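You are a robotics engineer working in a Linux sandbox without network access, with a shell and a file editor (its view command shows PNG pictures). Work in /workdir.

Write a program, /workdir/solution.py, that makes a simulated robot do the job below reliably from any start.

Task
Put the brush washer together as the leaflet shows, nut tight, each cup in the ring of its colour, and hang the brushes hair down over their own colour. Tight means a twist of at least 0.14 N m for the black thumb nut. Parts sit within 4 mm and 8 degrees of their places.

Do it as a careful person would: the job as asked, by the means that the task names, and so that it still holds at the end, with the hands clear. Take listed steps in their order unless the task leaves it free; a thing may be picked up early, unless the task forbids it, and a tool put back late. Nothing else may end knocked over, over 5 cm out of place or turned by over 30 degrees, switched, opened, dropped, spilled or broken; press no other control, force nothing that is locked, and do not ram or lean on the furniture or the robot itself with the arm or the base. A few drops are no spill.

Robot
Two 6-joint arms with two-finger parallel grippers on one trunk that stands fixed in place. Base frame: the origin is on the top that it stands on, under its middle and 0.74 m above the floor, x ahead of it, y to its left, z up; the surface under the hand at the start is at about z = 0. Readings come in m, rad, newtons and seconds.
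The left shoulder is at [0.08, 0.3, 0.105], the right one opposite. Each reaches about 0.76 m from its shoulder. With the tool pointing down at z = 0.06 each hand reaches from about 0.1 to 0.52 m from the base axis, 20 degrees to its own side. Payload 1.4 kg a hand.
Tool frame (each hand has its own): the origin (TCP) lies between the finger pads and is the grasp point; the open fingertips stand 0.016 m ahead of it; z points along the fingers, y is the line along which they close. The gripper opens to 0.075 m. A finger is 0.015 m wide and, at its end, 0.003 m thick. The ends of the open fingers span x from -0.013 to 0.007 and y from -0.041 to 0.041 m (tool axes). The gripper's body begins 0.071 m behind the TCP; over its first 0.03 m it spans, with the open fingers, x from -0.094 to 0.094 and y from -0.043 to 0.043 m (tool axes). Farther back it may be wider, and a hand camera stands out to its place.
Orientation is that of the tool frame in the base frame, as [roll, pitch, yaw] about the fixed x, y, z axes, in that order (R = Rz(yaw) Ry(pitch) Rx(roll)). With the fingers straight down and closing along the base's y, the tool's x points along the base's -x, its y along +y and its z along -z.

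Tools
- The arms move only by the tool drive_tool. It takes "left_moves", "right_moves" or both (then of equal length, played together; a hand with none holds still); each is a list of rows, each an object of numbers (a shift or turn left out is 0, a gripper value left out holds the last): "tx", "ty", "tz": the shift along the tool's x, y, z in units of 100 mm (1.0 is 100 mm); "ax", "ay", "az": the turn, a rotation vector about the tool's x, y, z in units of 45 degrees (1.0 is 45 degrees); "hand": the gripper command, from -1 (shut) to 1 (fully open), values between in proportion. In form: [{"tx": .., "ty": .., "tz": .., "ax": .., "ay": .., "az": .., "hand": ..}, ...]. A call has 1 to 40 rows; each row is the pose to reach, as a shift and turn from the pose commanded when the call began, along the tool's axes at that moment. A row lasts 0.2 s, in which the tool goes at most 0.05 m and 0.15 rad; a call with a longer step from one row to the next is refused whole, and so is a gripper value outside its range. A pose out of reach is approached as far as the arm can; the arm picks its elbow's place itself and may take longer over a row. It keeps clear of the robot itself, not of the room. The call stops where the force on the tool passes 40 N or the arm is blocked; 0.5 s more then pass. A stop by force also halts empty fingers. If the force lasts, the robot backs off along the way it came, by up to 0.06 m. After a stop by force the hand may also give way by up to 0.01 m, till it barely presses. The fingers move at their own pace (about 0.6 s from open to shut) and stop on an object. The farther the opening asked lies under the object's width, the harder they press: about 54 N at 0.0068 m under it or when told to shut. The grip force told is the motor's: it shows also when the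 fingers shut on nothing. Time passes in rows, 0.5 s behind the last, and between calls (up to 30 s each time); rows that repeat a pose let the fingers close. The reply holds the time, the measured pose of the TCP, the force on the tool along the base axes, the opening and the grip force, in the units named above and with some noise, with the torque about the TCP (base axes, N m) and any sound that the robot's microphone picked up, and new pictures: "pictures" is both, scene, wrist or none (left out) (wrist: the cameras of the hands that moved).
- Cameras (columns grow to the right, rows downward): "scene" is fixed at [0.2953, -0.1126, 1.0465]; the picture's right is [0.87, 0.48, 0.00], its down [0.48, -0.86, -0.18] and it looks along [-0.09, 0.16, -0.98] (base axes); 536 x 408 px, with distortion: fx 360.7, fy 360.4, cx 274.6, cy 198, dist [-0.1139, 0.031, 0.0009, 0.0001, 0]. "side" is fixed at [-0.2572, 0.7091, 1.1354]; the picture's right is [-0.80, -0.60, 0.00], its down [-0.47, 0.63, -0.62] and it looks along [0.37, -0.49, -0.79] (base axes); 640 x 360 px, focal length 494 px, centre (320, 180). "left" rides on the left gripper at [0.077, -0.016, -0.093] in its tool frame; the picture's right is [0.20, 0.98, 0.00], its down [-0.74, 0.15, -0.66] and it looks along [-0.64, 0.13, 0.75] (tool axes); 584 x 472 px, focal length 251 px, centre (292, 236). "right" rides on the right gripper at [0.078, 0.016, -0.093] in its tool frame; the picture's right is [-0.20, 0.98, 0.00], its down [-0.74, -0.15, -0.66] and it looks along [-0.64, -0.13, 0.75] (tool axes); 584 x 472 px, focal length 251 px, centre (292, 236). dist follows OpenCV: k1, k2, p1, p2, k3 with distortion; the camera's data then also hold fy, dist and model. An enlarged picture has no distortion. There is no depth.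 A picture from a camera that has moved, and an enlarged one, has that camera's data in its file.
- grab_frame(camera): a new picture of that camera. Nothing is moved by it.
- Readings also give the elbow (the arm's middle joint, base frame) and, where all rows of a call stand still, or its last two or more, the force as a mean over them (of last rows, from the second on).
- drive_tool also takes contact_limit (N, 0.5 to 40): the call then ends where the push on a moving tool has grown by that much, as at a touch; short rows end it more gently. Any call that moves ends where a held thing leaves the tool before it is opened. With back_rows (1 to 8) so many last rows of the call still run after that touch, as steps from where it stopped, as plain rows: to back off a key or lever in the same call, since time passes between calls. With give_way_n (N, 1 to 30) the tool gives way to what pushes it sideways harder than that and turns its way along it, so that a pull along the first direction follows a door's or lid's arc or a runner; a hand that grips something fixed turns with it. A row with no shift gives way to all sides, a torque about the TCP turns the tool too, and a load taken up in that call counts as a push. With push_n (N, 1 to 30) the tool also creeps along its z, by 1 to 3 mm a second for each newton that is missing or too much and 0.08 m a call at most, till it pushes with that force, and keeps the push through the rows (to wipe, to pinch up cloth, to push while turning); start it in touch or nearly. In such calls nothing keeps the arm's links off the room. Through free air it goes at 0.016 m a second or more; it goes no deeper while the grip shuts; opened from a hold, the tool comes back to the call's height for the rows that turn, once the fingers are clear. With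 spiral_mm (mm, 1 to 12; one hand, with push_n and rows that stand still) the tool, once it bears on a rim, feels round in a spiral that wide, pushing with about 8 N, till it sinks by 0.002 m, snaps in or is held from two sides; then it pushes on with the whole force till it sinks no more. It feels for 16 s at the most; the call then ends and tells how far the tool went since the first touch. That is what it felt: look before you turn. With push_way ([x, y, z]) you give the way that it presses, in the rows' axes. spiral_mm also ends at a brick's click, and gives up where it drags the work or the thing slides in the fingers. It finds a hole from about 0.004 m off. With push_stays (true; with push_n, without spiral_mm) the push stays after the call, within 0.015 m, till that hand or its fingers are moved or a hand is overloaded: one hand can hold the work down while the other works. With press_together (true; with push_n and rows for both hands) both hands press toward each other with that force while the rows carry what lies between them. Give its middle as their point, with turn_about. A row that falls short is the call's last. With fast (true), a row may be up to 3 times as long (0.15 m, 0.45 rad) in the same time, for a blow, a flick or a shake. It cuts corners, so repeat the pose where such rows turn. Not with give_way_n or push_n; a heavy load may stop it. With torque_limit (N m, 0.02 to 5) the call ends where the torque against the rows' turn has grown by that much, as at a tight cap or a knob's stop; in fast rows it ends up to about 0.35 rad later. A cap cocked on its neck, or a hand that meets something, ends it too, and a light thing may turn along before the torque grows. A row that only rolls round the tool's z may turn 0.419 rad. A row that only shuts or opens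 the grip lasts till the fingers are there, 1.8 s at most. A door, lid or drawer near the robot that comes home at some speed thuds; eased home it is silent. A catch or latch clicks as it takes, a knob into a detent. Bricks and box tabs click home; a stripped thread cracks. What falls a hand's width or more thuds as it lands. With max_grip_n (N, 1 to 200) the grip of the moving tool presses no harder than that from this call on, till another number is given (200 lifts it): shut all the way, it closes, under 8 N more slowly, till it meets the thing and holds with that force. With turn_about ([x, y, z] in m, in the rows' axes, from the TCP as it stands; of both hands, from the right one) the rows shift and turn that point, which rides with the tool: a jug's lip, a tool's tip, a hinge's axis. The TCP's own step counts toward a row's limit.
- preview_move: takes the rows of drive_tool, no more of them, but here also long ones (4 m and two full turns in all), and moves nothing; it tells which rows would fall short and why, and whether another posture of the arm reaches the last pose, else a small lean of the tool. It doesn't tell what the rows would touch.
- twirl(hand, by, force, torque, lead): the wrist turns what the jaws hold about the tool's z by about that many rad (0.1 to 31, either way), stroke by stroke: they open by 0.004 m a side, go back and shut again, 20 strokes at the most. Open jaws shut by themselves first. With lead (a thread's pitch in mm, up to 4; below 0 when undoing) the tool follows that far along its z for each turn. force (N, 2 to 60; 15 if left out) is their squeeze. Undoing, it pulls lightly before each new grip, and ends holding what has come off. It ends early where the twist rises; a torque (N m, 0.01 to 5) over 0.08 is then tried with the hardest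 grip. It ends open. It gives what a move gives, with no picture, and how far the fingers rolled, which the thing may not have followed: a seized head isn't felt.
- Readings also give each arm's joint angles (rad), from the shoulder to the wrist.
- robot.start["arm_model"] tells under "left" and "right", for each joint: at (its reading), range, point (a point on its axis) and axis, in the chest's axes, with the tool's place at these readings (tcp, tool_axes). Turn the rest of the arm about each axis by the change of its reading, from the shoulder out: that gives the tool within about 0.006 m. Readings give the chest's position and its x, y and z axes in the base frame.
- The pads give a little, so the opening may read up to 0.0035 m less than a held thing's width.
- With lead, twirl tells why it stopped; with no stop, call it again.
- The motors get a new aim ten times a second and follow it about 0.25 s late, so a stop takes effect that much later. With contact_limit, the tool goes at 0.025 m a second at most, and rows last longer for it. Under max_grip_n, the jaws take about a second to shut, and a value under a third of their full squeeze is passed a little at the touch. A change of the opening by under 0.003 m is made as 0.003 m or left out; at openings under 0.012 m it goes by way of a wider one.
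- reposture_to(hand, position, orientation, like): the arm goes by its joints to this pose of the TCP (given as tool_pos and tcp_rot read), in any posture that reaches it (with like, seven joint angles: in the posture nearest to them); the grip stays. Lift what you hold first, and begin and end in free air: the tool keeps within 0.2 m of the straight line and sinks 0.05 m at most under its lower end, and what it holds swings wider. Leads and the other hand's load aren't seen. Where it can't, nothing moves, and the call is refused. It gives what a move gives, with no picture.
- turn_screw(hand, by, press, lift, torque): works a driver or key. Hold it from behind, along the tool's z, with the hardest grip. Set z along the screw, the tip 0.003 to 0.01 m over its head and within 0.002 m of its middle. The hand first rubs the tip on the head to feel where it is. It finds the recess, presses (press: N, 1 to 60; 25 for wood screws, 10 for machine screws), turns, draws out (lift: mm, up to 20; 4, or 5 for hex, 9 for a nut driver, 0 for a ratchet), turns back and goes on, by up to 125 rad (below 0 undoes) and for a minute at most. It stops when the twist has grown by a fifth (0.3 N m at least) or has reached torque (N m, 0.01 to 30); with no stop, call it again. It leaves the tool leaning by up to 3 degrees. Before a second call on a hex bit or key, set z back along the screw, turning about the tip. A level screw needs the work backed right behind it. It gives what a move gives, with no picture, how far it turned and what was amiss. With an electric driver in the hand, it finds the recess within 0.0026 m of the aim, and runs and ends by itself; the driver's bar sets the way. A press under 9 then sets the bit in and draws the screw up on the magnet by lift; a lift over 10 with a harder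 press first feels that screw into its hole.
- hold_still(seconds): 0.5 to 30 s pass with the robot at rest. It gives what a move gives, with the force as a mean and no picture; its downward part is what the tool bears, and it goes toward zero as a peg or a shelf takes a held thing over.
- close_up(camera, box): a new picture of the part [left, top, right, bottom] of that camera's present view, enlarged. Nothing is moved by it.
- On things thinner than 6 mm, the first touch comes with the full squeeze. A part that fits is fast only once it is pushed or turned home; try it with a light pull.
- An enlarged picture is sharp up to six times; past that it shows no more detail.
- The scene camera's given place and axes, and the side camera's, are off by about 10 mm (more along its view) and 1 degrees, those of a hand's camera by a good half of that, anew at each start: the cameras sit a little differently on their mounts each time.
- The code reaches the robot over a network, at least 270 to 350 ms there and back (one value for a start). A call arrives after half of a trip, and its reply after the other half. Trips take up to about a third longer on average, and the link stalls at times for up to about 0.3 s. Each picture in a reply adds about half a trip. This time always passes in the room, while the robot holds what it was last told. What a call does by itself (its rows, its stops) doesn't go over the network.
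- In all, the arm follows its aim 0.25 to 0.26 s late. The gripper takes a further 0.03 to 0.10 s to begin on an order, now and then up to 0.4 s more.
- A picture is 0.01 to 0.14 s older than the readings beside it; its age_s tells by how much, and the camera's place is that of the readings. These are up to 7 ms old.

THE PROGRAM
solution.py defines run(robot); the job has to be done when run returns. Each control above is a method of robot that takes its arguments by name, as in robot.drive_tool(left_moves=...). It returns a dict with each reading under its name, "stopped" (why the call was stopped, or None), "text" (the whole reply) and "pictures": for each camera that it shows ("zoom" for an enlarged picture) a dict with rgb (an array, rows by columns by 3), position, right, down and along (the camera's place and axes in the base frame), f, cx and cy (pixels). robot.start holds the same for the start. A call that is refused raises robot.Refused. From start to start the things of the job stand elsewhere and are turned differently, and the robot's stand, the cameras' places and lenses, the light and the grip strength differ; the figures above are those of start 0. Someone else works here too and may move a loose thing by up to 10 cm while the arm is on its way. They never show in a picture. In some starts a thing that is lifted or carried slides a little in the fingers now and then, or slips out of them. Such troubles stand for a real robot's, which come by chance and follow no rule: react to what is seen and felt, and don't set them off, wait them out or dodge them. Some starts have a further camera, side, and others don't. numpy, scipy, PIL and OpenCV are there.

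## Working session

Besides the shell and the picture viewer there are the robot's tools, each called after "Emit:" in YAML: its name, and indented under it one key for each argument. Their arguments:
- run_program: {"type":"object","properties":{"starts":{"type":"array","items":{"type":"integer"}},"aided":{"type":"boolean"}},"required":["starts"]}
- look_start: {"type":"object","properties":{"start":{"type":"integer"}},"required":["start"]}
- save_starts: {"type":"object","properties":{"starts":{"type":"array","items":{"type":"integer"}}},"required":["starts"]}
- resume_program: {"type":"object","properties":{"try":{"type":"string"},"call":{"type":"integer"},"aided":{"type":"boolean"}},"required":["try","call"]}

Start 0 reads:
clock: 0.0
left_tool_pos: [0.3981, 0.296, 0.1146]
left_tcp_rot: [-3.136, -0.01, -3.14]
left_ft_force: [-1.1, -0.3, -0.5]
left_moment: [0.05, 0.02, -0.03]
left_width: 0.075
left_finger_force: 0.1
left_joint angles: [0.007, 0.442, 0.0, 1.326, 1.384, 1.566, 0.009]
left_elbow: [0.1931, 0.299, 0.344]
right_tool_pos: [0.3973, -0.2957, 0.1207]
right_tcp_rot: [3.136, -0.028, -3.141]
right_ft_force: [-0.1, -0.4, 0.1]
right_moment: [0.01, -0.03, 0.0]
right_width: 0.075
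right_finger_force: 0.1
right_joint angles: [0.009, 0.456, 0.0, 1.286, 1.428, 1.566, 0.009]
right_elbow: [0.196, -0.2991, 0.342]
chest position: [-0.0, 0.0001, 0.1048]
chest axes: [[1.0, 0.0, 0.0], [0.0, 1.0, 0.0], [0.0, 0.0, 1.0]]
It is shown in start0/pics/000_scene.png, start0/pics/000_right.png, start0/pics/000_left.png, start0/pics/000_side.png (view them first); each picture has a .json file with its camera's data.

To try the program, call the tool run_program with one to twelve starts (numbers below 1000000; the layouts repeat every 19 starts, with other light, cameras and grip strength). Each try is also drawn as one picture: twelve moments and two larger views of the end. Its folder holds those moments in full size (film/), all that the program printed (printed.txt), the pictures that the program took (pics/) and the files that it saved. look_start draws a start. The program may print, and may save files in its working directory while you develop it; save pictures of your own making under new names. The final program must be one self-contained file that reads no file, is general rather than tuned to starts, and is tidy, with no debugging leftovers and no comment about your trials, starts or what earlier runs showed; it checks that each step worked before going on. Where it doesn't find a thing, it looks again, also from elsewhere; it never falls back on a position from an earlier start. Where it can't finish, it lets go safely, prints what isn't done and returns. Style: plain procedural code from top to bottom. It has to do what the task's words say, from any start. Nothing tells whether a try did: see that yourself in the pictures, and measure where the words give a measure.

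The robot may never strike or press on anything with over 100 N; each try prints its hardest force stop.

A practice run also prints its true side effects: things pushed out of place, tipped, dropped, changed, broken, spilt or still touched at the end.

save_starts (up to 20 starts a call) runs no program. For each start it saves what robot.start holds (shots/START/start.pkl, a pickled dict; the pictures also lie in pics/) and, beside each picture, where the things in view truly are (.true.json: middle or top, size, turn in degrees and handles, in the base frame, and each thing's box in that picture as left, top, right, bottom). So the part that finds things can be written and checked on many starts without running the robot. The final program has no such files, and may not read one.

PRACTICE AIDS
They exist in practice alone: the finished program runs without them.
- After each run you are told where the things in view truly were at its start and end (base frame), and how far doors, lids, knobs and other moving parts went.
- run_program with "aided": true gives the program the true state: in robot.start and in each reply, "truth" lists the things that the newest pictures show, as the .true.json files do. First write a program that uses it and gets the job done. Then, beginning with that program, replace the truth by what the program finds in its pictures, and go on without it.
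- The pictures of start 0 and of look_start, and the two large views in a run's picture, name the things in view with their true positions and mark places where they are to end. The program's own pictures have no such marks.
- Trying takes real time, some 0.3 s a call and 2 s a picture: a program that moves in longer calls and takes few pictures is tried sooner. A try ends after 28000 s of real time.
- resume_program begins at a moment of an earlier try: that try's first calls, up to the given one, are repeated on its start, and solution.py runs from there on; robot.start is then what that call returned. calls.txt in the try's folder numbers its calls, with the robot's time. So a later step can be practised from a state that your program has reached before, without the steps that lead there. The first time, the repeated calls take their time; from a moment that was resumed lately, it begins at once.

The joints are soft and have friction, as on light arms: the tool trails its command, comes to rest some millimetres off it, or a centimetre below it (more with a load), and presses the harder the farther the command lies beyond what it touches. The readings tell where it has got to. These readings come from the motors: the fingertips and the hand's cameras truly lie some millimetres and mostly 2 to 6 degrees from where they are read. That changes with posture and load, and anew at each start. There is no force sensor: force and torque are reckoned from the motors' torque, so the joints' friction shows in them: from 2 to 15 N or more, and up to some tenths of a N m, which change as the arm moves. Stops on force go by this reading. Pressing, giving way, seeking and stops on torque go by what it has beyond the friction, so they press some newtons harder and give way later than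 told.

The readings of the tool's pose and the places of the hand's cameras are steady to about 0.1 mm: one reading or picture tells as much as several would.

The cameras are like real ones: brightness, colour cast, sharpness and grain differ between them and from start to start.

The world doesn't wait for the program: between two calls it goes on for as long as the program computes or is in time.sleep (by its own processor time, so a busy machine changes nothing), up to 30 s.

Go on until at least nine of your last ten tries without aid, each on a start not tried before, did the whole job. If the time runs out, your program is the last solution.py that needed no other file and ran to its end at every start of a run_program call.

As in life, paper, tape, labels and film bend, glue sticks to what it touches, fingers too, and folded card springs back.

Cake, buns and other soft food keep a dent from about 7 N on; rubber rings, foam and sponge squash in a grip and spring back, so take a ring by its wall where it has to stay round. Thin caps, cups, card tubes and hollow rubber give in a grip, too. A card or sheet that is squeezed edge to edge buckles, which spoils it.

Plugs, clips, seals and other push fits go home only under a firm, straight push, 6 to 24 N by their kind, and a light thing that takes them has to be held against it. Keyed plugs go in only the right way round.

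```bash
cd /workdir; ls -laR . | head -50; cat start0/pics/*.json; nproc; free -g; python3 -V; pip list 2>/dev/null
```

```text
.:
total 16
drwxr-xr-x  4 agent agent 4096 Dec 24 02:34 .
drwxr-xr-x 22 root  root  4096 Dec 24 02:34 ..
drwxr-xr-x  2 agent agent 4096 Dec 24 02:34 pics
drwxr-xr-x  3 agent agent 4096 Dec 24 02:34 start0

./pics:
total 8
drwxr-xr-x 2 agent agent 4096 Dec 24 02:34 .
drwxr-xr-x 4 agent agent 4096 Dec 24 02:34 ..

./start0:
total 12
drwxr-xr-x 3 agent agent 4096 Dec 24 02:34 .
drwxr-xr-x 4 agent agent 4096 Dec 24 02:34 ..
drwxr-xr-x 2 agent agent 4096 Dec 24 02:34 pics

./start0/pics:
total 1504
drwxr-xr-x 2 agent agent   4096 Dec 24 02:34 .
drwxr-xr-x 3 agent agent   4096 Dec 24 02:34 ..
-rw-r--r-- 1 agent agent    197 Jan  1  1970 000_left.json
-rw-r--r-- 1 agent agent 328067 Jan  1  1970 000_left.png
-rw-r--r-- 1 agent agent    199 Jan  1  1970 000_right.json
-rw-r--r-- 1 agent agent 430050 Jan  1  1970 000_right.png
-rw-r--r-- 1 agent agent    275 Jan  1  1970 000_scene.json
-rw-r--r-- 1 agent agent 364526 Jan  1  1970 000_scene.png
-rw-r--r-- 1 agent agent    200 Jan  1  1970 000_side.json
-rw-r--r-- 1 agent agent 385781 Jan  1  1970 000_side.png
{"position": [0.3218, 0.28, 0.2089], "right": [-0.2034, 0.9791, -0.0035], "down": [0.7454, 0.1572, 0.6479], "along": [0.6349, 0.1292, -0.7618], "f": 250.8, "cx": 292.0, "cy": 236.0, "age_s": 0.119}{"position": [0.3224, -0.2796, 0.2154], "right": [0.2036, 0.979, 0.0001], "down": [0.7559, -0.1573, 0.6355], "along": [0.6222, -0.1293, -0.7721], "f": 250.8, "cx": 292.0, "cy": 236.0, "age_s": 0.133}{"position": [0.2953, -0.1126, 1.0465], "right": [0.8746, 0.4848, 0.0], "down": [0.4769, -0.8604, -0.1798], "along": [-0.0872, 0.1573, -0.9837], "f": 360.7, "cx": 274.6, "cy": 198.0, "fy": 360.4, "dist": [-0.1139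, 0.031, 0.0009, 0.0001, 0], "model": "radial", "age_s": 0.109}{"position": [-0.2572, 0.7091, 1.1354], "right": [-0.7978, -0.6029, 0.0], "down": [-0.4742, 0.6275, -0.6176], "along": [0.3724, -0.4927, -0.7865], "f": 494.5, "cx": 320.0, "cy": 180.0, "age_s": 0.122}2
               total        used        free      shared  buff/cache   available
Mem:               3           0           3           0           0           3
Swap:              0           0           0
Python 3.13.15
```

View /workdir/start0/pics/000_scene.png

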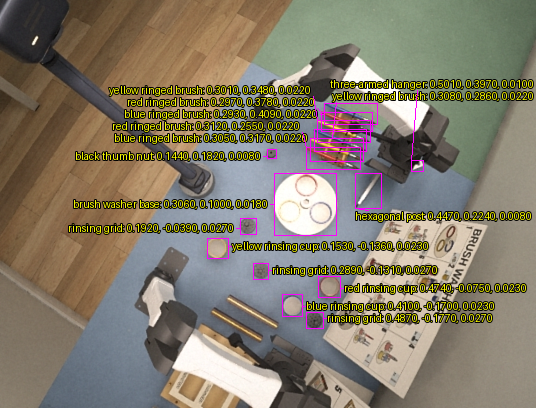

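View /workdir/start0/pics/000_right.png

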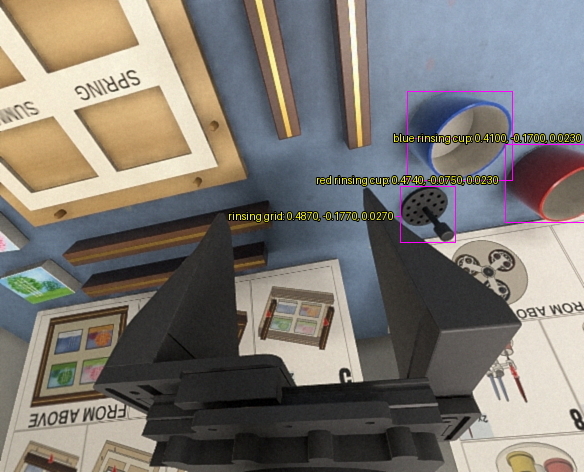

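View /workdir/start0/pics/000_left.png

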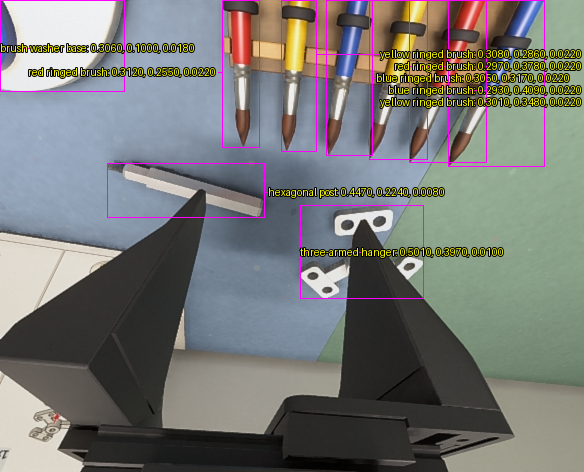

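View /workdir/start0/pics/000_side.png

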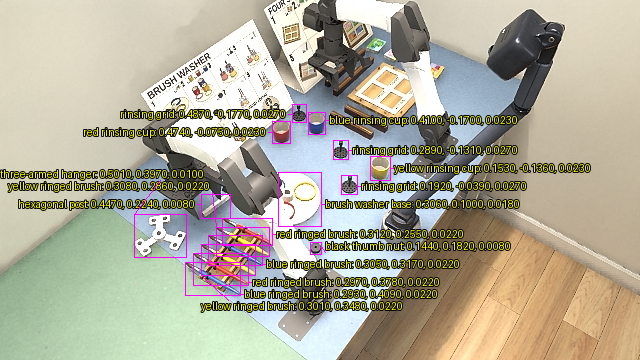

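Emit:
save_starts:
  starts: [0,1,2,3,4,5,6,7,8,9,10,11,12,13,14,15,16,17,18]

```text
shots/0: start.pkl, pics/000_scene.true.json, pics/000_right.true.json, pics/000_left.true.json, pics/000_side.true.json
shots/1: start.pkl, pics/000_scene.true.json, pics/000_right.true.json, pics/000_left.true.json, pics/000_side.true.json
shots/2: start.pkl, pics/000_scene.true.json, pics/000_right.true.json, pics/000_left.true.json, pics/000_side.true.json
shots/3: start.pkl, pics/000_scene.true.json, pics/000_right.true.json, pics/000_left.true.json, pics/000_side.true.json
shots/4: start.pkl, pics/000_scene.true.json, pics/000_right.true.json, pics/000_left.true.json, pics/000_side.true.json
shots/5: start.pkl, pics/000_scene.true.json, pics/000_right.true.json, pics/000_left.true.json, pics/000_side.true.json
shots/6: start.pkl, pics/000_scene.true.json, pics/000_right.true.json, pics/000_left.true.json, pics/000_side.true.json
shots/7: start.pkl, pics/000_scene.true.json, pics/000_right.true.json, pics/000_left.true.json, pics/000_side.true.json
shots/8: start.pkl, pics/000_scene.true.json, pics/000_right.true.json, pics/000_left.true.json, pics/000_side.true.json
shots/9: start.pkl, pics/000_scene.true.json, pics/000_right.true.json, pics/000_left.true.json, pics/000_side.true.json
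shots/10: start.pkl, pics/000_scene.true.json, pics/000_right.true.json, pics/000_left.true.json, pics/000_side.true.json
shots/11: start.pkl, pics/000_scene.true.json, pics/000_right.true.json, pics/000_left.true.json, pics/000_side.true.json
shots/12: start.pkl, pics/000_scene.true.json, pics/000_right.true.json, pics/000_left.true.json, pics/000_side.true.json
shots/13: start.pkl, pics/000_scene.true.json, pics/000_right.true.json, pics/000_left.true.json, pics/000_side.true.json
shots/14: start.pkl, pics/000_scene.true.json, pics/000_right.true.json, pics/000_left.true.json, pics/000_side.true.json
shots/15: start.pkl, pics/000_scene.true.json, pics/000_right.true.json, pics/000_left.true.json, pics/000_side.true.json
shots/16: start.pkl, pics/000_scene.true.json, pics/000_right.true.json, pics/000_left.true.json, pics/000_side.true.json
shots/17: start.pkl, pics/000_scene.true.json, pics/000_right.true.json, pics/000_left.true.json, pics/000_side.true.json
shots/18: start.pkl, pics/000_scene.true.json, pics/000_right.true.json, pics/000_left.true.json, pics/000_side.true.json
```

```bash
cd /workdir; ls -R shots/0; cat shots/0/pics/000_scene.true.json; python3 -c "
import pickle
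d=pickle.load(open('shots/0/start.pkl','rb'))
for k,v in d.items():
    if k=='pictures':
        for c,p in v.items(): print(c,{a:(b.shape if hasattr(b,'shape') and b.ndim>1 else b) for a,b in p.items()})
    else: print(k,repr(v))
"; python3 -c "import numpy,scipy,cv2,PIL;print(numpy.__version__,scipy.__version__,cv2.__version__,PIL.__version__)"; python3 -c "import matplotlib"; python3 -c "import sklearn"; python3 -c "import torch"
```

```text
shots/0:
pics
start.pkl

shots/0/pics:
000_left.json
000_left.png
000_left.true.json
000_right.json
000_right.png
000_right.true.json
000_scene.json
000_scene.png
000_scene.true.json
000_side.json
000_side.png
000_side.true.json
{"time_s": 0.0, "things": [{"name": "brush washer base", "centre": [0.306, 0.1, 0.018], "size": [0.184, 0.184, 0.036], "yaw": -93.0, "tilt": 0, "foot_top_z": [0.0, 0.036], "box": [274, 173, 336, 235]}, {"name": "blue rinsing cup", "centre": [0.41, -0.17, 0.023], "size": [0.054, 0.054, 0.045], "yaw": 78.0, "tilt": 0, "foot_top_z": [0.0, 0.045], "box": [282, 294, 302, 316]}, {"name": "rinsing grid", "centre": [0.192, -0.039, 0.027], "size": [0.044, 0.044, 0.054], "yaw": -84.0, "tilt": 0, "foot_top_z": [0.0, 0.054], "box": [240, 218, 256, 234]}, {"name": "blue ringed brush", "centre": [0.305, 0.317, 0.022], "size": [0.019, 0.019, 0.17], "yaw": -83.0, "tilt": 90, "foot_top_z": [0.012, 0.031], "box": [314, 129, 366, 151]}, {"name": "blue ringed brush", "centre": [0.293, 0.409, 0.022], "size": [0.019, 0.019, 0.17], "yaw": -83.0, "tilt": 90, "foot_top_z": [0.012, 0.031], "box": [324, 103, 377, 124]}, {"name": "red rinsing cup", "centre": [0.474, -0.075, 0.023], "size": [0.054, 0.054, 0.045], "yaw": -148.0, "tilt": 0, "foot_top_z": [0.0, 0.045], "box": [318, 276, 340, 297]}, {"name": "rinsing grid", "centre": [0.289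, -0.131, 0.027], "size": [0.044, 0.044, 0.054], "yaw": 5.0, "tilt": 0, "foot_top_z": [0.0, 0.054], "box": [253, 263, 268, 279]}, {"name": "red ringed brush", "centre": [0.312, 0.255, 0.022], "size": [0.019, 0.019, 0.17], "yaw": -83.0, "tilt": 90, "foot_top_z": [0.012, 0.031], "box": [306, 147, 360, 169]}, {"name": "red ringed brush", "centre": [0.297, 0.378, 0.022], "size": [0.019, 0.019, 0.17], "yaw": -83.0, "tilt": 90, "foot_top_z": [0.012, 0.031], "box": [321, 112, 372, 131]}, {"name": "yellow rinsing cup", "centre": [0.153, -0.136, 0.023], "size": [0.054, 0.054, 0.045], "yaw": 59.0, "tilt": 0, "foot_top_z": [0.0, 0.045], "box": [207, 238, 228, 258]}, {"name": "rinsing grid", "centre": [0.487, -0.177, 0.027], "size": [0.044, 0.044, 0.054], "yaw": 164.0, "tilt": 0, "foot_top_z": [0.0, 0.054], "box": [306, 312, 323, 328]}, {"name": "yellow ringed brush", "centre": [0.308, 0.286, 0.022], "size": [0.019, 0.019, 0.17], "yaw": -83.0, "tilt": 90, "foot_top_z": [0.012, 0.031], "box": [310, 138, 363, 161]}, {"name": "yellow ringed brush", "centre": [0.301, 0.348, 0.022], "size": [0.019, 0.019, 0.17], "yaw": -83.0, "tilt": 90, "foot_top_z": [0.012, 0.031], "box": [317, 120, 370, 142]}, {"name": "hexagonal post", "centre": [0.447, 0.224, 0.008], "size": [0.016, 0.018, 0.126], "yaw": 84.0, "tilt": 90, "foot_top_z": [0.0, 0.016], "box": [355, 173, 381, 208]}, {"name": "three-armed hanger", "centre": [0.501, 0.397, 0.01], "size": [0.135, 0.117, 0.02], "yaw": -130.0, "tilt": 0, "foot_top_z": [0.0, 0.02], "handles": [[0.497, 0.4, 0.014]], "box": [411, 160, 423, 171]}, {"name": "black thumb nut", "centre": [0.144, 0.182, 0.008], "size": [0.028, 0.028, 0.016], "yaw": -5.0, "tilt": 0, "foot_top_z": [0.0, 0.016], "box": [267, 149, 276, 158]}]}stopped None
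text 'clock: 0.0\nleft_tool_pos: [0.3981, 0.296, 0.1146]\nleft_tcp_rot: [-3.136, -0.01, -3.14]\nleft_ft_force: [-1.1, -0.3, -0.5]\nleft_moment: [0.05, 0.02, -0.03]\nleft_width: 0.075\nleft_finger_force: 0.1\nleft_joint angles: [0.007, 0.442, 0.0, 1.326, 1.384, 1.566, 0.009]\nleft_elbow: [0.1931, 0.299, 0.344]\nright_tool_pos: [0.3973, -0.2957, 0.1207]\nright_tcp_rot: [3.136, -0.028, -3.141]\nright_ft_force: [-0.1, -0.4, 0.1]\nright_moment: [0.01, -0.03, 0.0]\nright_width: 0.075\nright_finger_force: 0.1\nright_joint angles: [0.009, 0.456, 0.0, 1.286, 1.428, 1.566, 0.009]\nright_elbow: [0.196, -0.2991, 0.342]\nchest position: [-0.0, 0.0001, 0.1048]\nchest axes: [[1.0, 0.0, 0.0], [0.0, 1.0, 0.0], [0.0, 0.0, 1.0]]'
clock 0.0
left_tool_pos [0.3981, 0.296, 0.1146]
left_tcp_rot [-3.136, -0.01, -3.14]
left_ft_force [-1.1, -0.3, -0.5]
left_moment [0.05, 0.02, -0.03]
left_width 0.075
left_finger_force 0.1
left_joint angles [0.007, 0.442, 0.0, 1.326, 1.384, 1.566, 0.009]
left_elbow [0.1931, 0.299, 0.344]
right_tool_pos [0.3973, -0.2957, 0.1207]
right_tcp_rot [3.136, -0.028, -3.141]
right_ft_force [-0.1, -0.4, 0.1]
right_moment [0.01, -0.03, 0.0]
right_width 0.075
right_finger_force 0.1
right_joint angles [0.009, 0.456, 0.0, 1.286, 1.428, 1.566, 0.009]
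right_elbow [0.196, -0.2991, 0.342]
chest position [-0.0, 0.0001, 0.1048]
chest axes [[1.0, 0.0, 0.0], [0.0, 1.0, 0.0], [0.0, 0.0, 1.0]]
scene {'position': array([ 0.2953, -0.1126,  1.0465]), 'right': array([0.8746, 0.4848, 0.    ]), 'down': array([ 0.4769, -0.8604, -0.1798]), 'along': array([-0.0872,  0.1573, -0.9837]), 'f': 360.7, 'cx': 274.6, 'cy': 198.0, 'fy': 360.4, 'dist': array([-1.139e-01,  3.100e-02,  9.000e-04,  1.000e-04,  0.000e+00]), 'model': 'radial', 'age_s': 0.109, 'rgb': (408, 536, 3)}
right {'position': array([ 0.3224, -0.2796,  0.2154]), 'right': array([2.036e-01, 9.790e-01, 1.000e-04]), 'down': array([ 0.7559, -0.1573,  0.6355]), 'along': array([ 0.6222, -0.1293, -0.7721]), 'f': 250.8, 'cx': 292.0, 'cy': 236.0, 'age_s': 0.133, 'rgb': (472, 584, 3)}
left {'position': array([0.3218, 0.28  , 0.2089]), 'right': array([-0.2034,  0.9791, -0.0035]), 'down': array([0.7454, 0.1572, 0.6479]), 'along': array([ 0.6349,  0.1292, -0.7618]), 'f': 250.8, 'cx': 292.0, 'cy': 236.0, 'age_s': 0.119, 'rgb': (472, 584, 3)}
side {'position': array([-0.2572,  0.7091,  1.1354]), 'right': array([-0.7978, -0.6029,  0.    ]), 'down': array([-0.4742,  0.6275, -0.6176]), 'along': array([ 0.3724, -0.4927, -0.7865]), 'f': 494.5, 'cx': 320.0, 'cy': 180.0, 'age_s': 0.122, 'rgb': (360, 640, 3)}
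arm_model {'left': {'at': [0.00768, 0.44157, 0.0, 1.32715, 1.3837, 1.56486, 0.0089], 'range': [[-2.58309, 3.01942], [-1.53589, 2.05949], [0.0, 0.0], [0.03491, 3.05433], [-1.53589, 1.53589], [0.03491, 3.10669], [-2.05949, 2.05949]], 'point': [[0.06, 0.3, -0.0409], [0.08, 0.2998, 0.0], [0.08, 0.2998, 0.0], [0.1928, 0.299, 0.2387], [0.4448, 0.297, 0.2494], [0.4835, 0.2968, 0.1749], [0.4436, 0.2969, 0.1401]], 'axis': [[0.0, 0.0, -1.0], [0.0076, 1.0, 0.0], [0.0, 0.0, 0.0], [0.0076, 1.0, 0.0], [0.0076, 1.0, 0.0], [0.9999, -0.0076, -0.0109], [0.011, 0.0059, 0.9999]], 'slides': [False, False, False, False, False, False, False], 'tcp': [0.3982, 0.296, 0.0096], 'tool_axes': [[-0.9999, -0.0013, 0.011], [-0.0014, 1.0, -0.0058], [-0.011, -0.0059, -0.9999]]}, 'right': {'at': [0.00838, 0.45571, 0.0, 1.28578, 1.42733, 1.56504, 0.00803], 'range': [[-2.58309, 3.01942], [-1.53589, 2.05949], [0.0, 0.0], [0.03491, 3.05433], [-1.53589, 1.53589], [0.03491, 3.10669], [-2.05949, 2.05949]], 'point': [[0.06, -0.3, -0.0409], [0.08, -0.2998, 0.0], [0.08, -0.2998, 0.0], [0.1962, -0.2988, 0.2371], [0.4478, -0.2967, 0.2546], [0.4853, -0.2965, 0.1795], [0.4448, -0.2966, 0.1453]], 'axis': [[0.0, 0.0, 1.0], [-0.0083, 1.0, 0.0], [0.0, 0.0, 0.0], [-0.0083, 1.0, 0.0], [-0.0083, 1.0, 0.0], [-0.9996, -0.0083, 0.0273], [-0.0274, 0.0056, -0.9996]], 'slides': [False, False, False, False, False, False, False], 'tcp': [0.3973, -0.2959, 0.0156], 'tool_axes': [[-0.9996, -0.0003, 0.0274], [-0.0001, 1.0, 0.0056], [-0.0274, 0.0056, -0.9996]]}}
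2.3.5 1.16.1 4.12.0 12.3.0Traceback (most recent call last):
  File "<string>", line 1, in <module>
    import matplotlib
ModuleNotFoundError: No module named 'matplotlib'
Traceback (most recent call last):
  File "<string>", line 1, in <module>
    import sklearn
ModuleNotFoundError: No module named 'sklearn'
Traceback (most recent call last):
  File "<string>", line 1, in <module>
    import torch
ModuleNotFoundError: No module named 'torch'
```

```bash
cd /workdir; mkdir -p dev view; cat > dev/mont.py <<'E'
import sys, numpy as np, cv2
def mont(files, cols, out, scale=1.0, labels=None):
    ims=[cv2.imread(f) if isinstance(f,str) else f for f in files]
    ims=[cv2.resize(i,None,fx=scale,fy=scale,interpolation=cv2.INTER_AREA if scale<1 else cv2.INTER_CUBIC) for i in ims]
    h=max(i.shape[0] for i in ims); w=max(i.shape[1] for i in ims)
    rows=(len(ims)+cols-1)//cols
    M=np.zeros((rows*h,cols*w,3),np.uint8)
    for k,i in enumerate(ims):
        r,c=divmod(k,cols); M[r*h:r*h+i.shape[0],c*w:c*w+i.shape[1]]=i
        lab=labels[k] if labels else (files[k].split('/')[-1] if isinstance(files[k],str) else str(k))
        cv2.putText(M,str(lab),(c*w+3,r*h+14),0,0.45,(0,0,0),3); cv2.putText(M,str(lab),(c*w+3,r*h+14),0,0.45,(0,255,255),1)
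    cv2.imwrite(out,M)
if __name__=='__main__':
    mont(sys.argv[4:],int(sys.argv[2]),sys.argv[1],float(sys.argv[3]))
E
python3 - <<'E'
import sys; sys.path.insert(0,'dev')
from mont import mont
mont([f'shots/{i}/pics/000_scene.png' for i in range(0,9)],3,'view/a.png',labels=list(range(9)))
mont([f'shots/{i}/pics/000_scene.png' for i in range(9,19)],3,'view/b.png',labels=list(range(9,19)))
E
```

```text
(no output)
```

View /workdir/view/a.png

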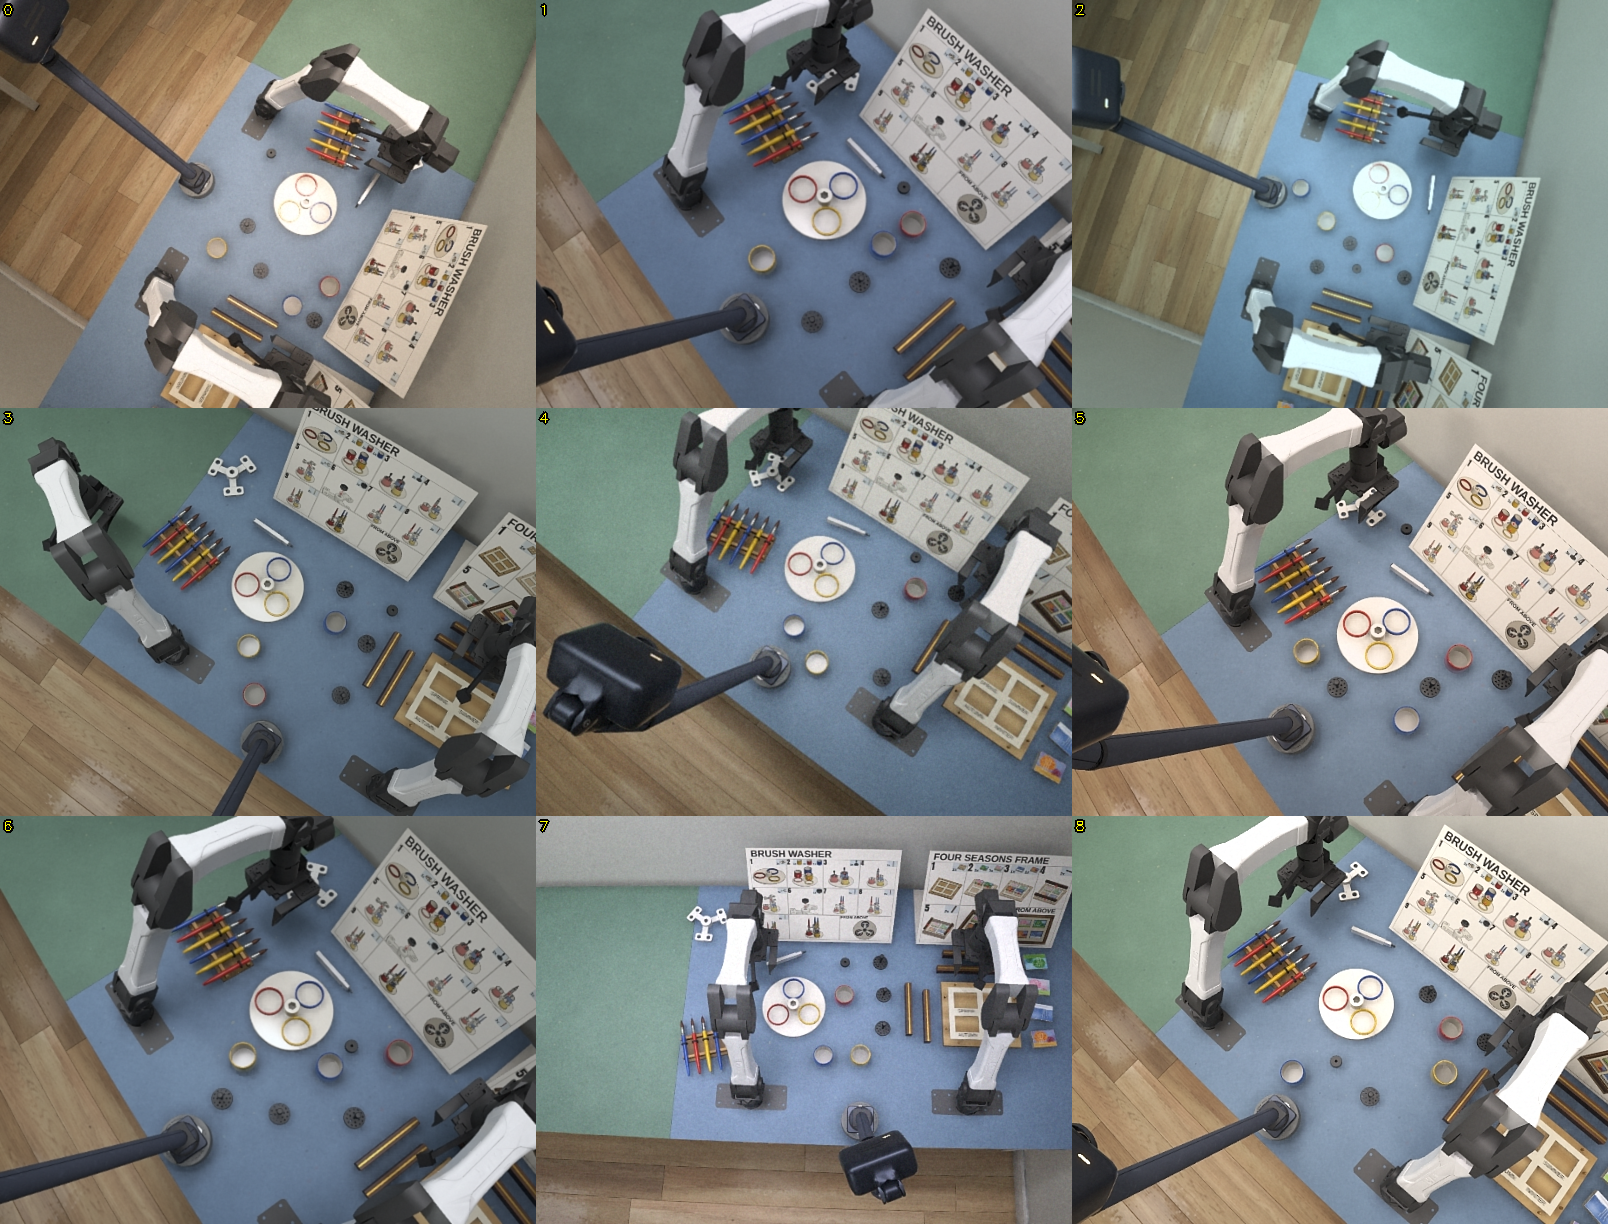

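View /workdir/view/b.png

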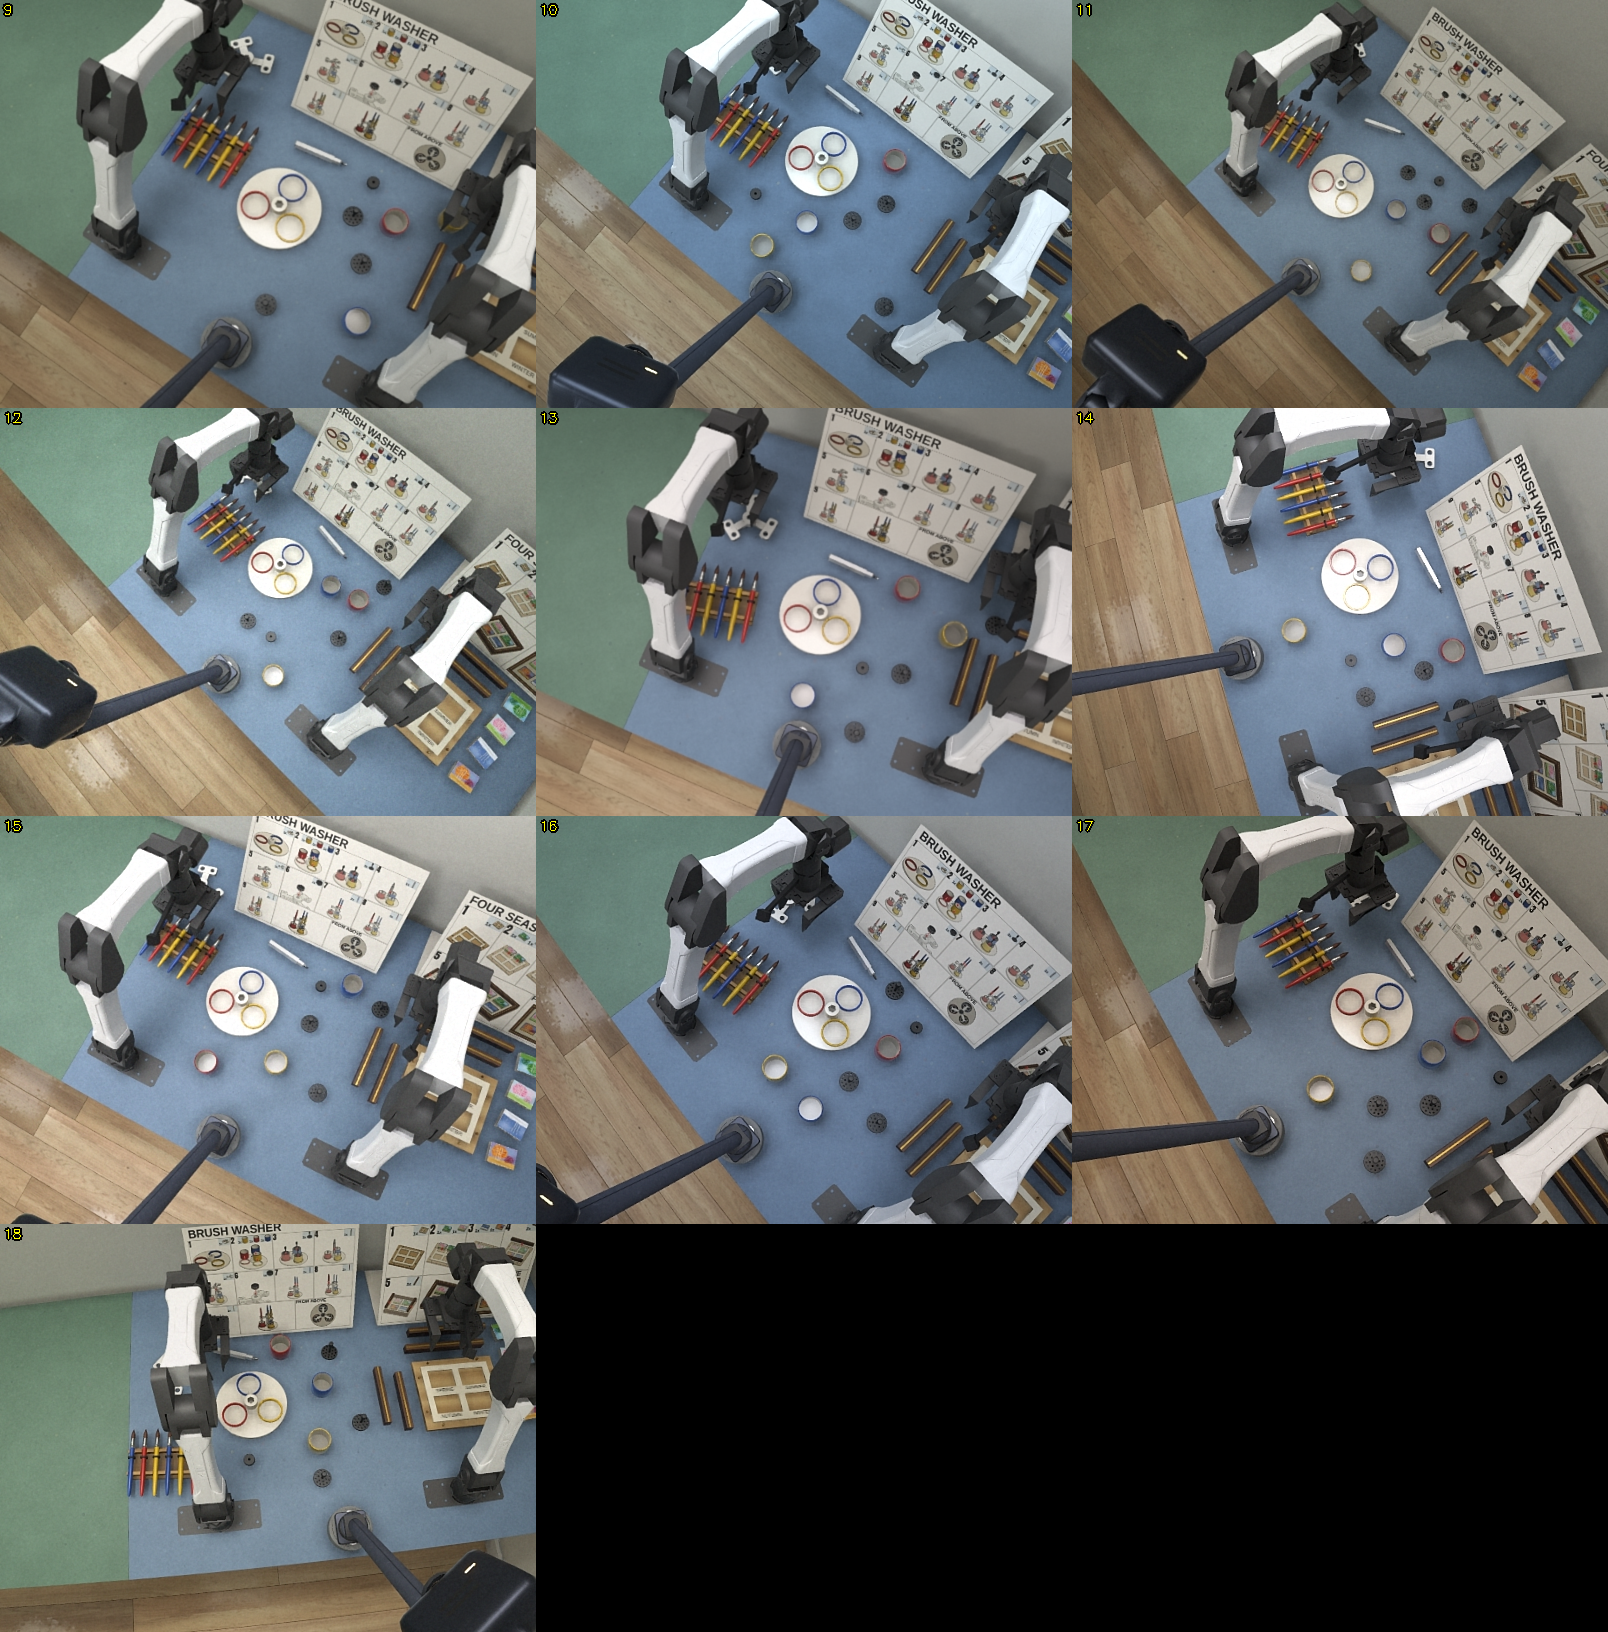

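```bash
cd /workdir; python3 - <<'E'
import json,glob,pickle
for i in range(19):
    T={}
    for f in glob.glob(f'shots/{i}/pics/*.true.json'):
        for t in json.load(open(f))['things']:
            T[(t['name'],tuple(t['centre']))]=t
    d=pickle.load(open(f'shots/{i}/start.pkl','rb'))
    s=d['pictures']['scene']
    print(i,list(d['pictures']),'scene',s['position'],s['f'],s['rgb'].shape,d['left_tool_pos'],d['right_tool_pos'], d['chest position'])
    out=[]
    for (n,c),t in sorted(T.items()):
        if 'ringed' in n: continue
        out.append(f"{n.split()[0][:3]}{n.split()[-1][:3]}({c[0]:.3f},{c[1]:.3f},{t['yaw']:.0f})")
    print('   ',' '.join(out))
    b=sorted([(c[1],c[0],n[0],t['yaw']) for (n,c),t in T.items() if 'ringed' in n])
    print('   ',''.join(x[2] for x in b),b[0],b[-1])
E
cat > solution.py <<'E'
import numpy as np
def run(robot):
    for box in ([310,200,500,400],[380,205,490,290],[350,260,470,345],[320,310,440,400]):
        r=robot.close_up(camera='scene',box=box)
        print(r['text'], {k:(v.shape if k=='rgb' else v) for k,v in r['pictures']['zoom'].items()})
    for box in ([130,0,300,130],[135,40,215,130],[200,0,300,90]):
        r=robot.close_up(camera='side',box=box)
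E
```

```text
0 ['scene', 'right', 'left', 'side'] scene [ 0.2953 -0.1126  1.0465] 360.7 (408, 536, 3) [0.3981, 0.296, 0.1146] [0.3973, -0.2957, 0.1207] [-0.0, 0.0001, 0.1048]
    blanut(0.144,0.182,-5) blucup(0.410,-0.170,78) brubas(0.306,0.100,-93) hexpos(0.447,0.224,84) redcup(0.474,-0.075,-148) ringri(0.192,-0.039,-84) ringri(0.289,-0.131,5) ringri(0.487,-0.177,164) thrhan(0.501,0.397,-130) yelcup(0.153,-0.136,59)
    rybyrb (0.255, 0.312, 'r', -83.0) (0.409, 0.293, 'b', -83.0)
1 ['scene', 'right', 'left', 'side'] scene [ 0.0423 -0.1684  1.0151] 484.6 (408, 536, 3) [0.3971, 0.296, 0.11] [0.3983, -0.2963, 0.1202] [0.0, -0.0001, 0.1051]
    blanut(0.444,0.009,-129) blucup(0.316,-0.062,-96) brubas(0.290,0.099,-94) hexpos(0.427,0.115,91) redcup(0.393,-0.068,-90) ringri(0.104,-0.088,-24) ringri(0.232,-0.087,57) ringri(0.400,-0.187,-147) thrhan(0.503,0.334,95) yelcup(0.102,0.072,-96)
    rybyrb (0.243, 0.299, 'r', -99.0) (0.396, 0.323, 'b', -99.0)
2 ['scene', 'right', 'left', 'side'] scene [ 0.2727 -0.0647  1.0308] 342.9 (408, 536, 3) [0.3962, 0.296, 0.1272] [0.3972, -0.2963, 0.1262] [0.0001, -0.0001, 0.1051]
    blanut(0.326,-0.145,-120) blucup(0.090,0.039,-96) brubas(0.331,0.112,-91) hexpos(0.482,0.143,99) redcup(0.391,-0.074,-22) ringri(0.208,-0.177,0) ringri(0.283,-0.078,-179) ringri(0.475,-0.129,77) thrhan(0.522,0.389,167) yelcup(0.195,-0.034,-111)
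    rybyrb (0.255, 0.216, 'r', -89.0) (0.41, 0.214, 'b', -89.0)
3 ['scene', 'right', 'left', 'side'] scene [0.1152 0.0312 1.0779] 437.7 (408, 536, 3) [0.1875, 0.6284, 0.1161] [0.3958, -0.296, 0.124] [0.0, 0.0003, 0.1051]
    blanut(0.447,-0.098,-37) blucup(0.335,0.007,-45) brubas(0.325,0.200,-90) hexpos(0.453,0.267,87) redcup(0.082,0.076,-160) ringri(0.196,-0.101,55) ringri(0.340,-0.088,-90) ringri(0.429,0.031,51) thrhan(0.535,0.460,9) yelcup(0.171,0.151,-113)
    rybyrb (0.357, 0.277, 'r', -104.0) (0.507, 0.314, 'b', -104.0)
4 ['scene', 'right', 'left', 'side'] scene [-0.0604 -0.1595  1.0433] 417.7 (408, 536, 3) [0.3975, 0.2954, 0.1048] [0.3973, -0.296, 0.1208] [0.0001, -0.0, 0.105]
    blanut(0.455,-0.132,108) blucup(0.113,0.013,81) brubas(0.281,0.055,-95) hexpos(0.423,0.063,102) redcup(0.369,-0.177,-93) ringri(0.141,-0.232,-61) ringri(0.281,-0.134,133) ringri(0.436,-0.271,-43) thrhan(0.442,0.334,-67) yelcup(0.074,-0.085,157)
    rybyrb (0.204, 0.244, 'r', -79.0) (0.356, 0.213, 'b', -79.0)
5 ['scene', 'right', 'left', 'side'] scene [ 0.0224 -0.1948  0.9883] 464.4 (408, 536, 3) [0.3966, 0.296, 0.1204] [0.3972, -0.2958, 0.1253] [0.0003, 0.0001, 0.105]
    blanut(0.515,0.214,-105) blucup(0.197,-0.138,-21) brubas(0.279,0.049,-96) hexpos(0.430,0.100,101) redcup(0.373,-0.110,16) ringri(0.133,0.013,-16) ringri(0.289,-0.116,122) ringri(0.423,-0.205,41) thrhan(0.471,0.343,63) yelcup(0.126,0.110,113)
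    rybyrb (0.191, 0.214, 'r', -96.0) (0.346, 0.229, 'b', -96.0)
6 ['scene', 'right', 'left', 'side'] scene [ 0.1049 -0.1551  1.0036] 478.3 (408, 536, 3) [0.3982, 0.2957, 0.1179] [0.3953, -0.2967, 0.1229] [0.0001, -0.0001, 0.105]
    blanut(0.392,-0.037,67) blucup(0.322,-0.047,-116) brubas(0.337,0.105,-85) hexpos(0.469,0.121,92) redcup(0.458,-0.110,139) ringri(0.105,0.032,-34) ringri(0.184,-0.063,-26) ringri(0.304,-0.160,120) thrhan(0.571,0.338,-51) yelcup(0.189,0.075,82)
    rybyrb (0.256, 0.294, 'r', -94.0) (0.411, 0.304, 'b', -94.0)
7 ['scene', 'right', 'left', 'side'] scene [-0.1326  0.0974  1.393 ] 503.7 (408, 536, 3) [0.3928, 0.2961, 0.1159] [0.3977, -0.296, 0.1206] [-0.0, -0.0001, 0.105]
    blanut(0.467,0.045,-11) blucup(0.176,0.102,146) brubas(0.326,0.193,-87) hexpos(0.479,0.222,112) redcup(0.355,0.047,70) ringri(0.267,-0.066,8) ringri(0.369,-0.070,97) ringri(0.473,-0.061,-87) thrhan(0.600,0.482,-35) yelcup(0.179,0.000,94)
    rybyrb (0.347, 0.227, 'r', -76.0) (0.497, 0.19, 'b', -76.0)
8 ['scene', 'right', 'left', 'side'] scene [ 0.0619 -0.1474  0.9696] 420.0 (408, 536, 3) [0.3972, 0.296, 0.114] [0.3973, -0.2959, 0.1211] [0.0001, -0.0001, 0.1051]
    blanut(0.184,-0.011,109) blucup(0.096,0.042,-110) brubas(0.325,0.050,-90) hexpos(0.490,0.136,107) redcup(0.419,-0.163,177) ringri(0.176,-0.123,-83) ringri(0.461,-0.250,85) ringri(0.463,-0.066,-154) thrhan(0.579,0.310,-97) yelcup(0.326,-0.217,58)
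    rybyrb (0.206, 0.255, 'r', -99.0) (0.359, 0.28, 'b', -99.0)
9 ['scene', 'right', 'left', 'side'] scene [ 0.0532 -0.0973  0.975 ] 471.5 (408, 536, 3) [0.3978, 0.2959, 0.1137] [0.3982, -0.2958, 0.1203] [0.0, 0.0001, 0.1052]
    blanut(0.453,-0.096,-153) blucup(0.167,-0.201,113) brubas(0.299,0.055,-94) hexpos(0.455,0.038,96) redcup(0.388,-0.176,-9) ringri(0.106,-0.027,97) ringri(0.281,-0.157,64) ringri(0.364,-0.093,-3) thrhan(0.581,0.315,77) yelcup(0.461,-0.283,-68)
    rybyrb (0.189, 0.354, 'r', -89.0) (0.344, 0.352, 'b', -89.0)
10 ['scene', 'right', 'left', 'side'] scene [ 0.0643 -0.0649  1.0654] 439.5 (408, 536, 3) [0.3958, 0.2966, 0.1154] [0.3971, -0.2955, 0.1206] [0.0001, 0.0, 0.1048]
    blanut(0.161,0.182,94) blucup(0.180,0.036,179) brubas(0.329,0.106,-88) hexpos(0.495,0.159,88) redcup(0.434,-0.040,101) ringri(0.137,-0.232,-23) ringri(0.256,-0.047,156) ringri(0.341,-0.088,53) thrhan(0.510,0.356,-163) yelcup(0.071,0.084,63)
    rybyrb (0.241, 0.287, 'r', -87.0) (0.396, 0.278, 'b', -87.0)
11 ['scene', 'right', 'left', 'side'] scene [ 0.0819 -0.0749  1.0592] 376.0 (408, 536, 3) [0.3967, 0.2958, 0.1151] [0.3975, -0.2956, 0.1205] [-0.0, -0.0, 0.105]
    blanut(0.461,-0.084,-4) blucup(0.307,-0.053,82) brubas(0.253,0.104,-88) hexpos(0.467,0.139,115) redcup(0.343,-0.183,81) ringri(0.387,-0.095,109) ringri(0.416,-0.003,13) ringri(0.472,-0.195,-150) thrhan(0.559,0.394,-119) yelcup(0.124,-0.100,-177)
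    rybyrb (0.244, 0.281, 'r', -77.0) (0.395, 0.245, 'b', -77.0)
12 ['scene', 'right', 'left', 'side'] scene [ 0.0327 -0.1636  1.0312] 381.5 (408, 536, 3) [0.3972, 0.2958, 0.1109] [0.397, -0.2956, 0.1207] [0.0, -0.0002, 0.1051]
    blanut(0.163,-0.022,125) blucup(0.376,-0.043,-3) brubas(0.325,0.100,-90) hexpos(0.489,0.044,80) redcup(0.398,-0.124,-163) ringri(0.152,0.055,79) ringri(0.289,-0.156,-90) ringri(0.489,-0.151,-161) thrhan(0.495,0.359,-86) yelcup(0.092,-0.100,-148)
    rybyrb (0.224, 0.3, 'r', -95.0) (0.378, 0.313, 'b', -95.0)
13 ['scene', 'right', 'left', 'side'] scene [ 0.0626 -0.0094  1.031 ] 458.9 (408, 536, 3) [0.3981, 0.2959, 0.1139] [0.3985, -0.296, 0.1198] [-0.0002, -0.0002, 0.1051]
    blanut(0.202,-0.074,98) blucup(0.099,0.026,-92) brubas(0.283,0.056,-86) hexpos(0.415,0.023,86) redcup(0.403,-0.107,17) ringri(0.067,-0.106,-157) ringri(0.222,-0.160,41) ringri(0.403,-0.328,-102) thrhan(0.440,0.291,172) yelcup(0.341,-0.237,-180)
    rybyrb (0.209, 0.241, 'r', -79.0) (0.361, 0.211, 'b', -79.0)
14 ['scene', 'right', 'left', 'side'] scene [ 0.2366 -0.0827  1.0513] 447.4 (408, 536, 3) [0.3963, 0.2953, 0.115] [0.3969, -0.2956, 0.1208] [0.0, 0.0001, 0.105]
    blanut(0.242,-0.080,77) blucup(0.346,-0.076,77) brubas(0.322,0.105,-86) hexpos(0.486,0.068,100) redcup(0.470,-0.128,-83) ringri(0.249,-0.171,22) ringri(0.399,-0.155,86) ringri(0.458,-0.266,-91) thrhan(0.527,0.355,130) yelcup(0.138,0.023,-124)
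    rybyrb (0.248, 0.269, 'r', -90.0) (0.403, 0.27, 'b', -90.0)
15 ['scene', 'right', 'left', 'side'] scene [ 0.0752 -0.1131  1.0168] 414.8 (408, 536, 3) [0.3967, 0.2968, 0.119] [0.3971, -0.2958, 0.1213] [0.0, -0.0, 0.1051]
    blanut(0.442,-0.062,35) blucup(0.472,-0.133,0) brubas(0.320,0.102,-90) hexpos(0.485,0.051,79) redcup(0.139,0.105,65) ringri(0.193,-0.166,179) ringri(0.341,-0.077,-171) ringri(0.454,-0.224,57) thrhan(0.577,0.361,-78) yelcup(0.211,-0.045,71)
    rybyrb (0.238, 0.378, 'r', -96.0) (0.392, 0.394, 'b', -96.0)
16 ['scene', 'right', 'left', 'side'] scene [ 0.0795 -0.0967  1.0263] 451.9 (408, 536, 3) [0.3975, 0.2954, 0.1156] [0.3968, -0.2961, 0.1206] [-0.0001, 0.0, 0.105]
    blanut(0.466,-0.068,19) blucup(0.157,-0.049,3) brubas(0.341,0.089,-93) hexpos(0.490,0.142,78) redcup(0.376,-0.061,-162) ringri(0.249,-0.166,133) ringri(0.264,-0.058,61) ringri(0.493,0.031,-151) thrhan(0.458,0.383,-16) yelcup(0.156,0.068,104)
    rybyrb (0.247, 0.245, 'r', -78.0) (0.398, 0.214, 'b', -78.0)
17 ['scene', 'right', 'left', 'side'] scene [ 0.0869 -0.197   0.9999] 472.1 (408, 536, 3) [0.3962, 0.2966, 0.1178] [0.3988, -0.2965, 0.1206] [0.0, 0.0, 0.105]
    blanut(0.486,-0.184,-162) blucup(0.388,-0.063,-76) brubas(0.341,0.095,-85) hexpos(0.471,0.160,86) redcup(0.479,-0.061,-65) ringri(0.163,-0.177,151) ringri(0.233,-0.087,-31) ringri(0.326,-0.147,-165) thrhan(0.525,0.360,-33) yelcup(0.150,0.002,61)
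    rybyrb (0.242, 0.292, 'r', -91.0) (0.397, 0.294, 'b', -91.0)
18 ['scene', 'right', 'left', 'side'] scene [-0.0561  0.1747  1.0136] 421.0 (408, 536, 3) [0.3975, 0.2958, 0.1181] [0.3975, -0.2954, 0.1207] [0.0001, 0.0001, 0.105]
    blanut(0.191,0.216,114) blucup(0.364,0.013,-172) brubas(0.337,0.199,-88) hexpos(0.486,0.230,70) redcup(0.485,0.108,153) ringri(0.128,0.044,-117) ringri(0.260,-0.073,-92) ringri(0.467,-0.023,163) thrhan(0.446,0.392,76) yelcup(0.215,0.042,8)
    rybyrb (0.351, 0.2, 'r', -94.0) (0.505, 0.211, 'b', -94.0)
```

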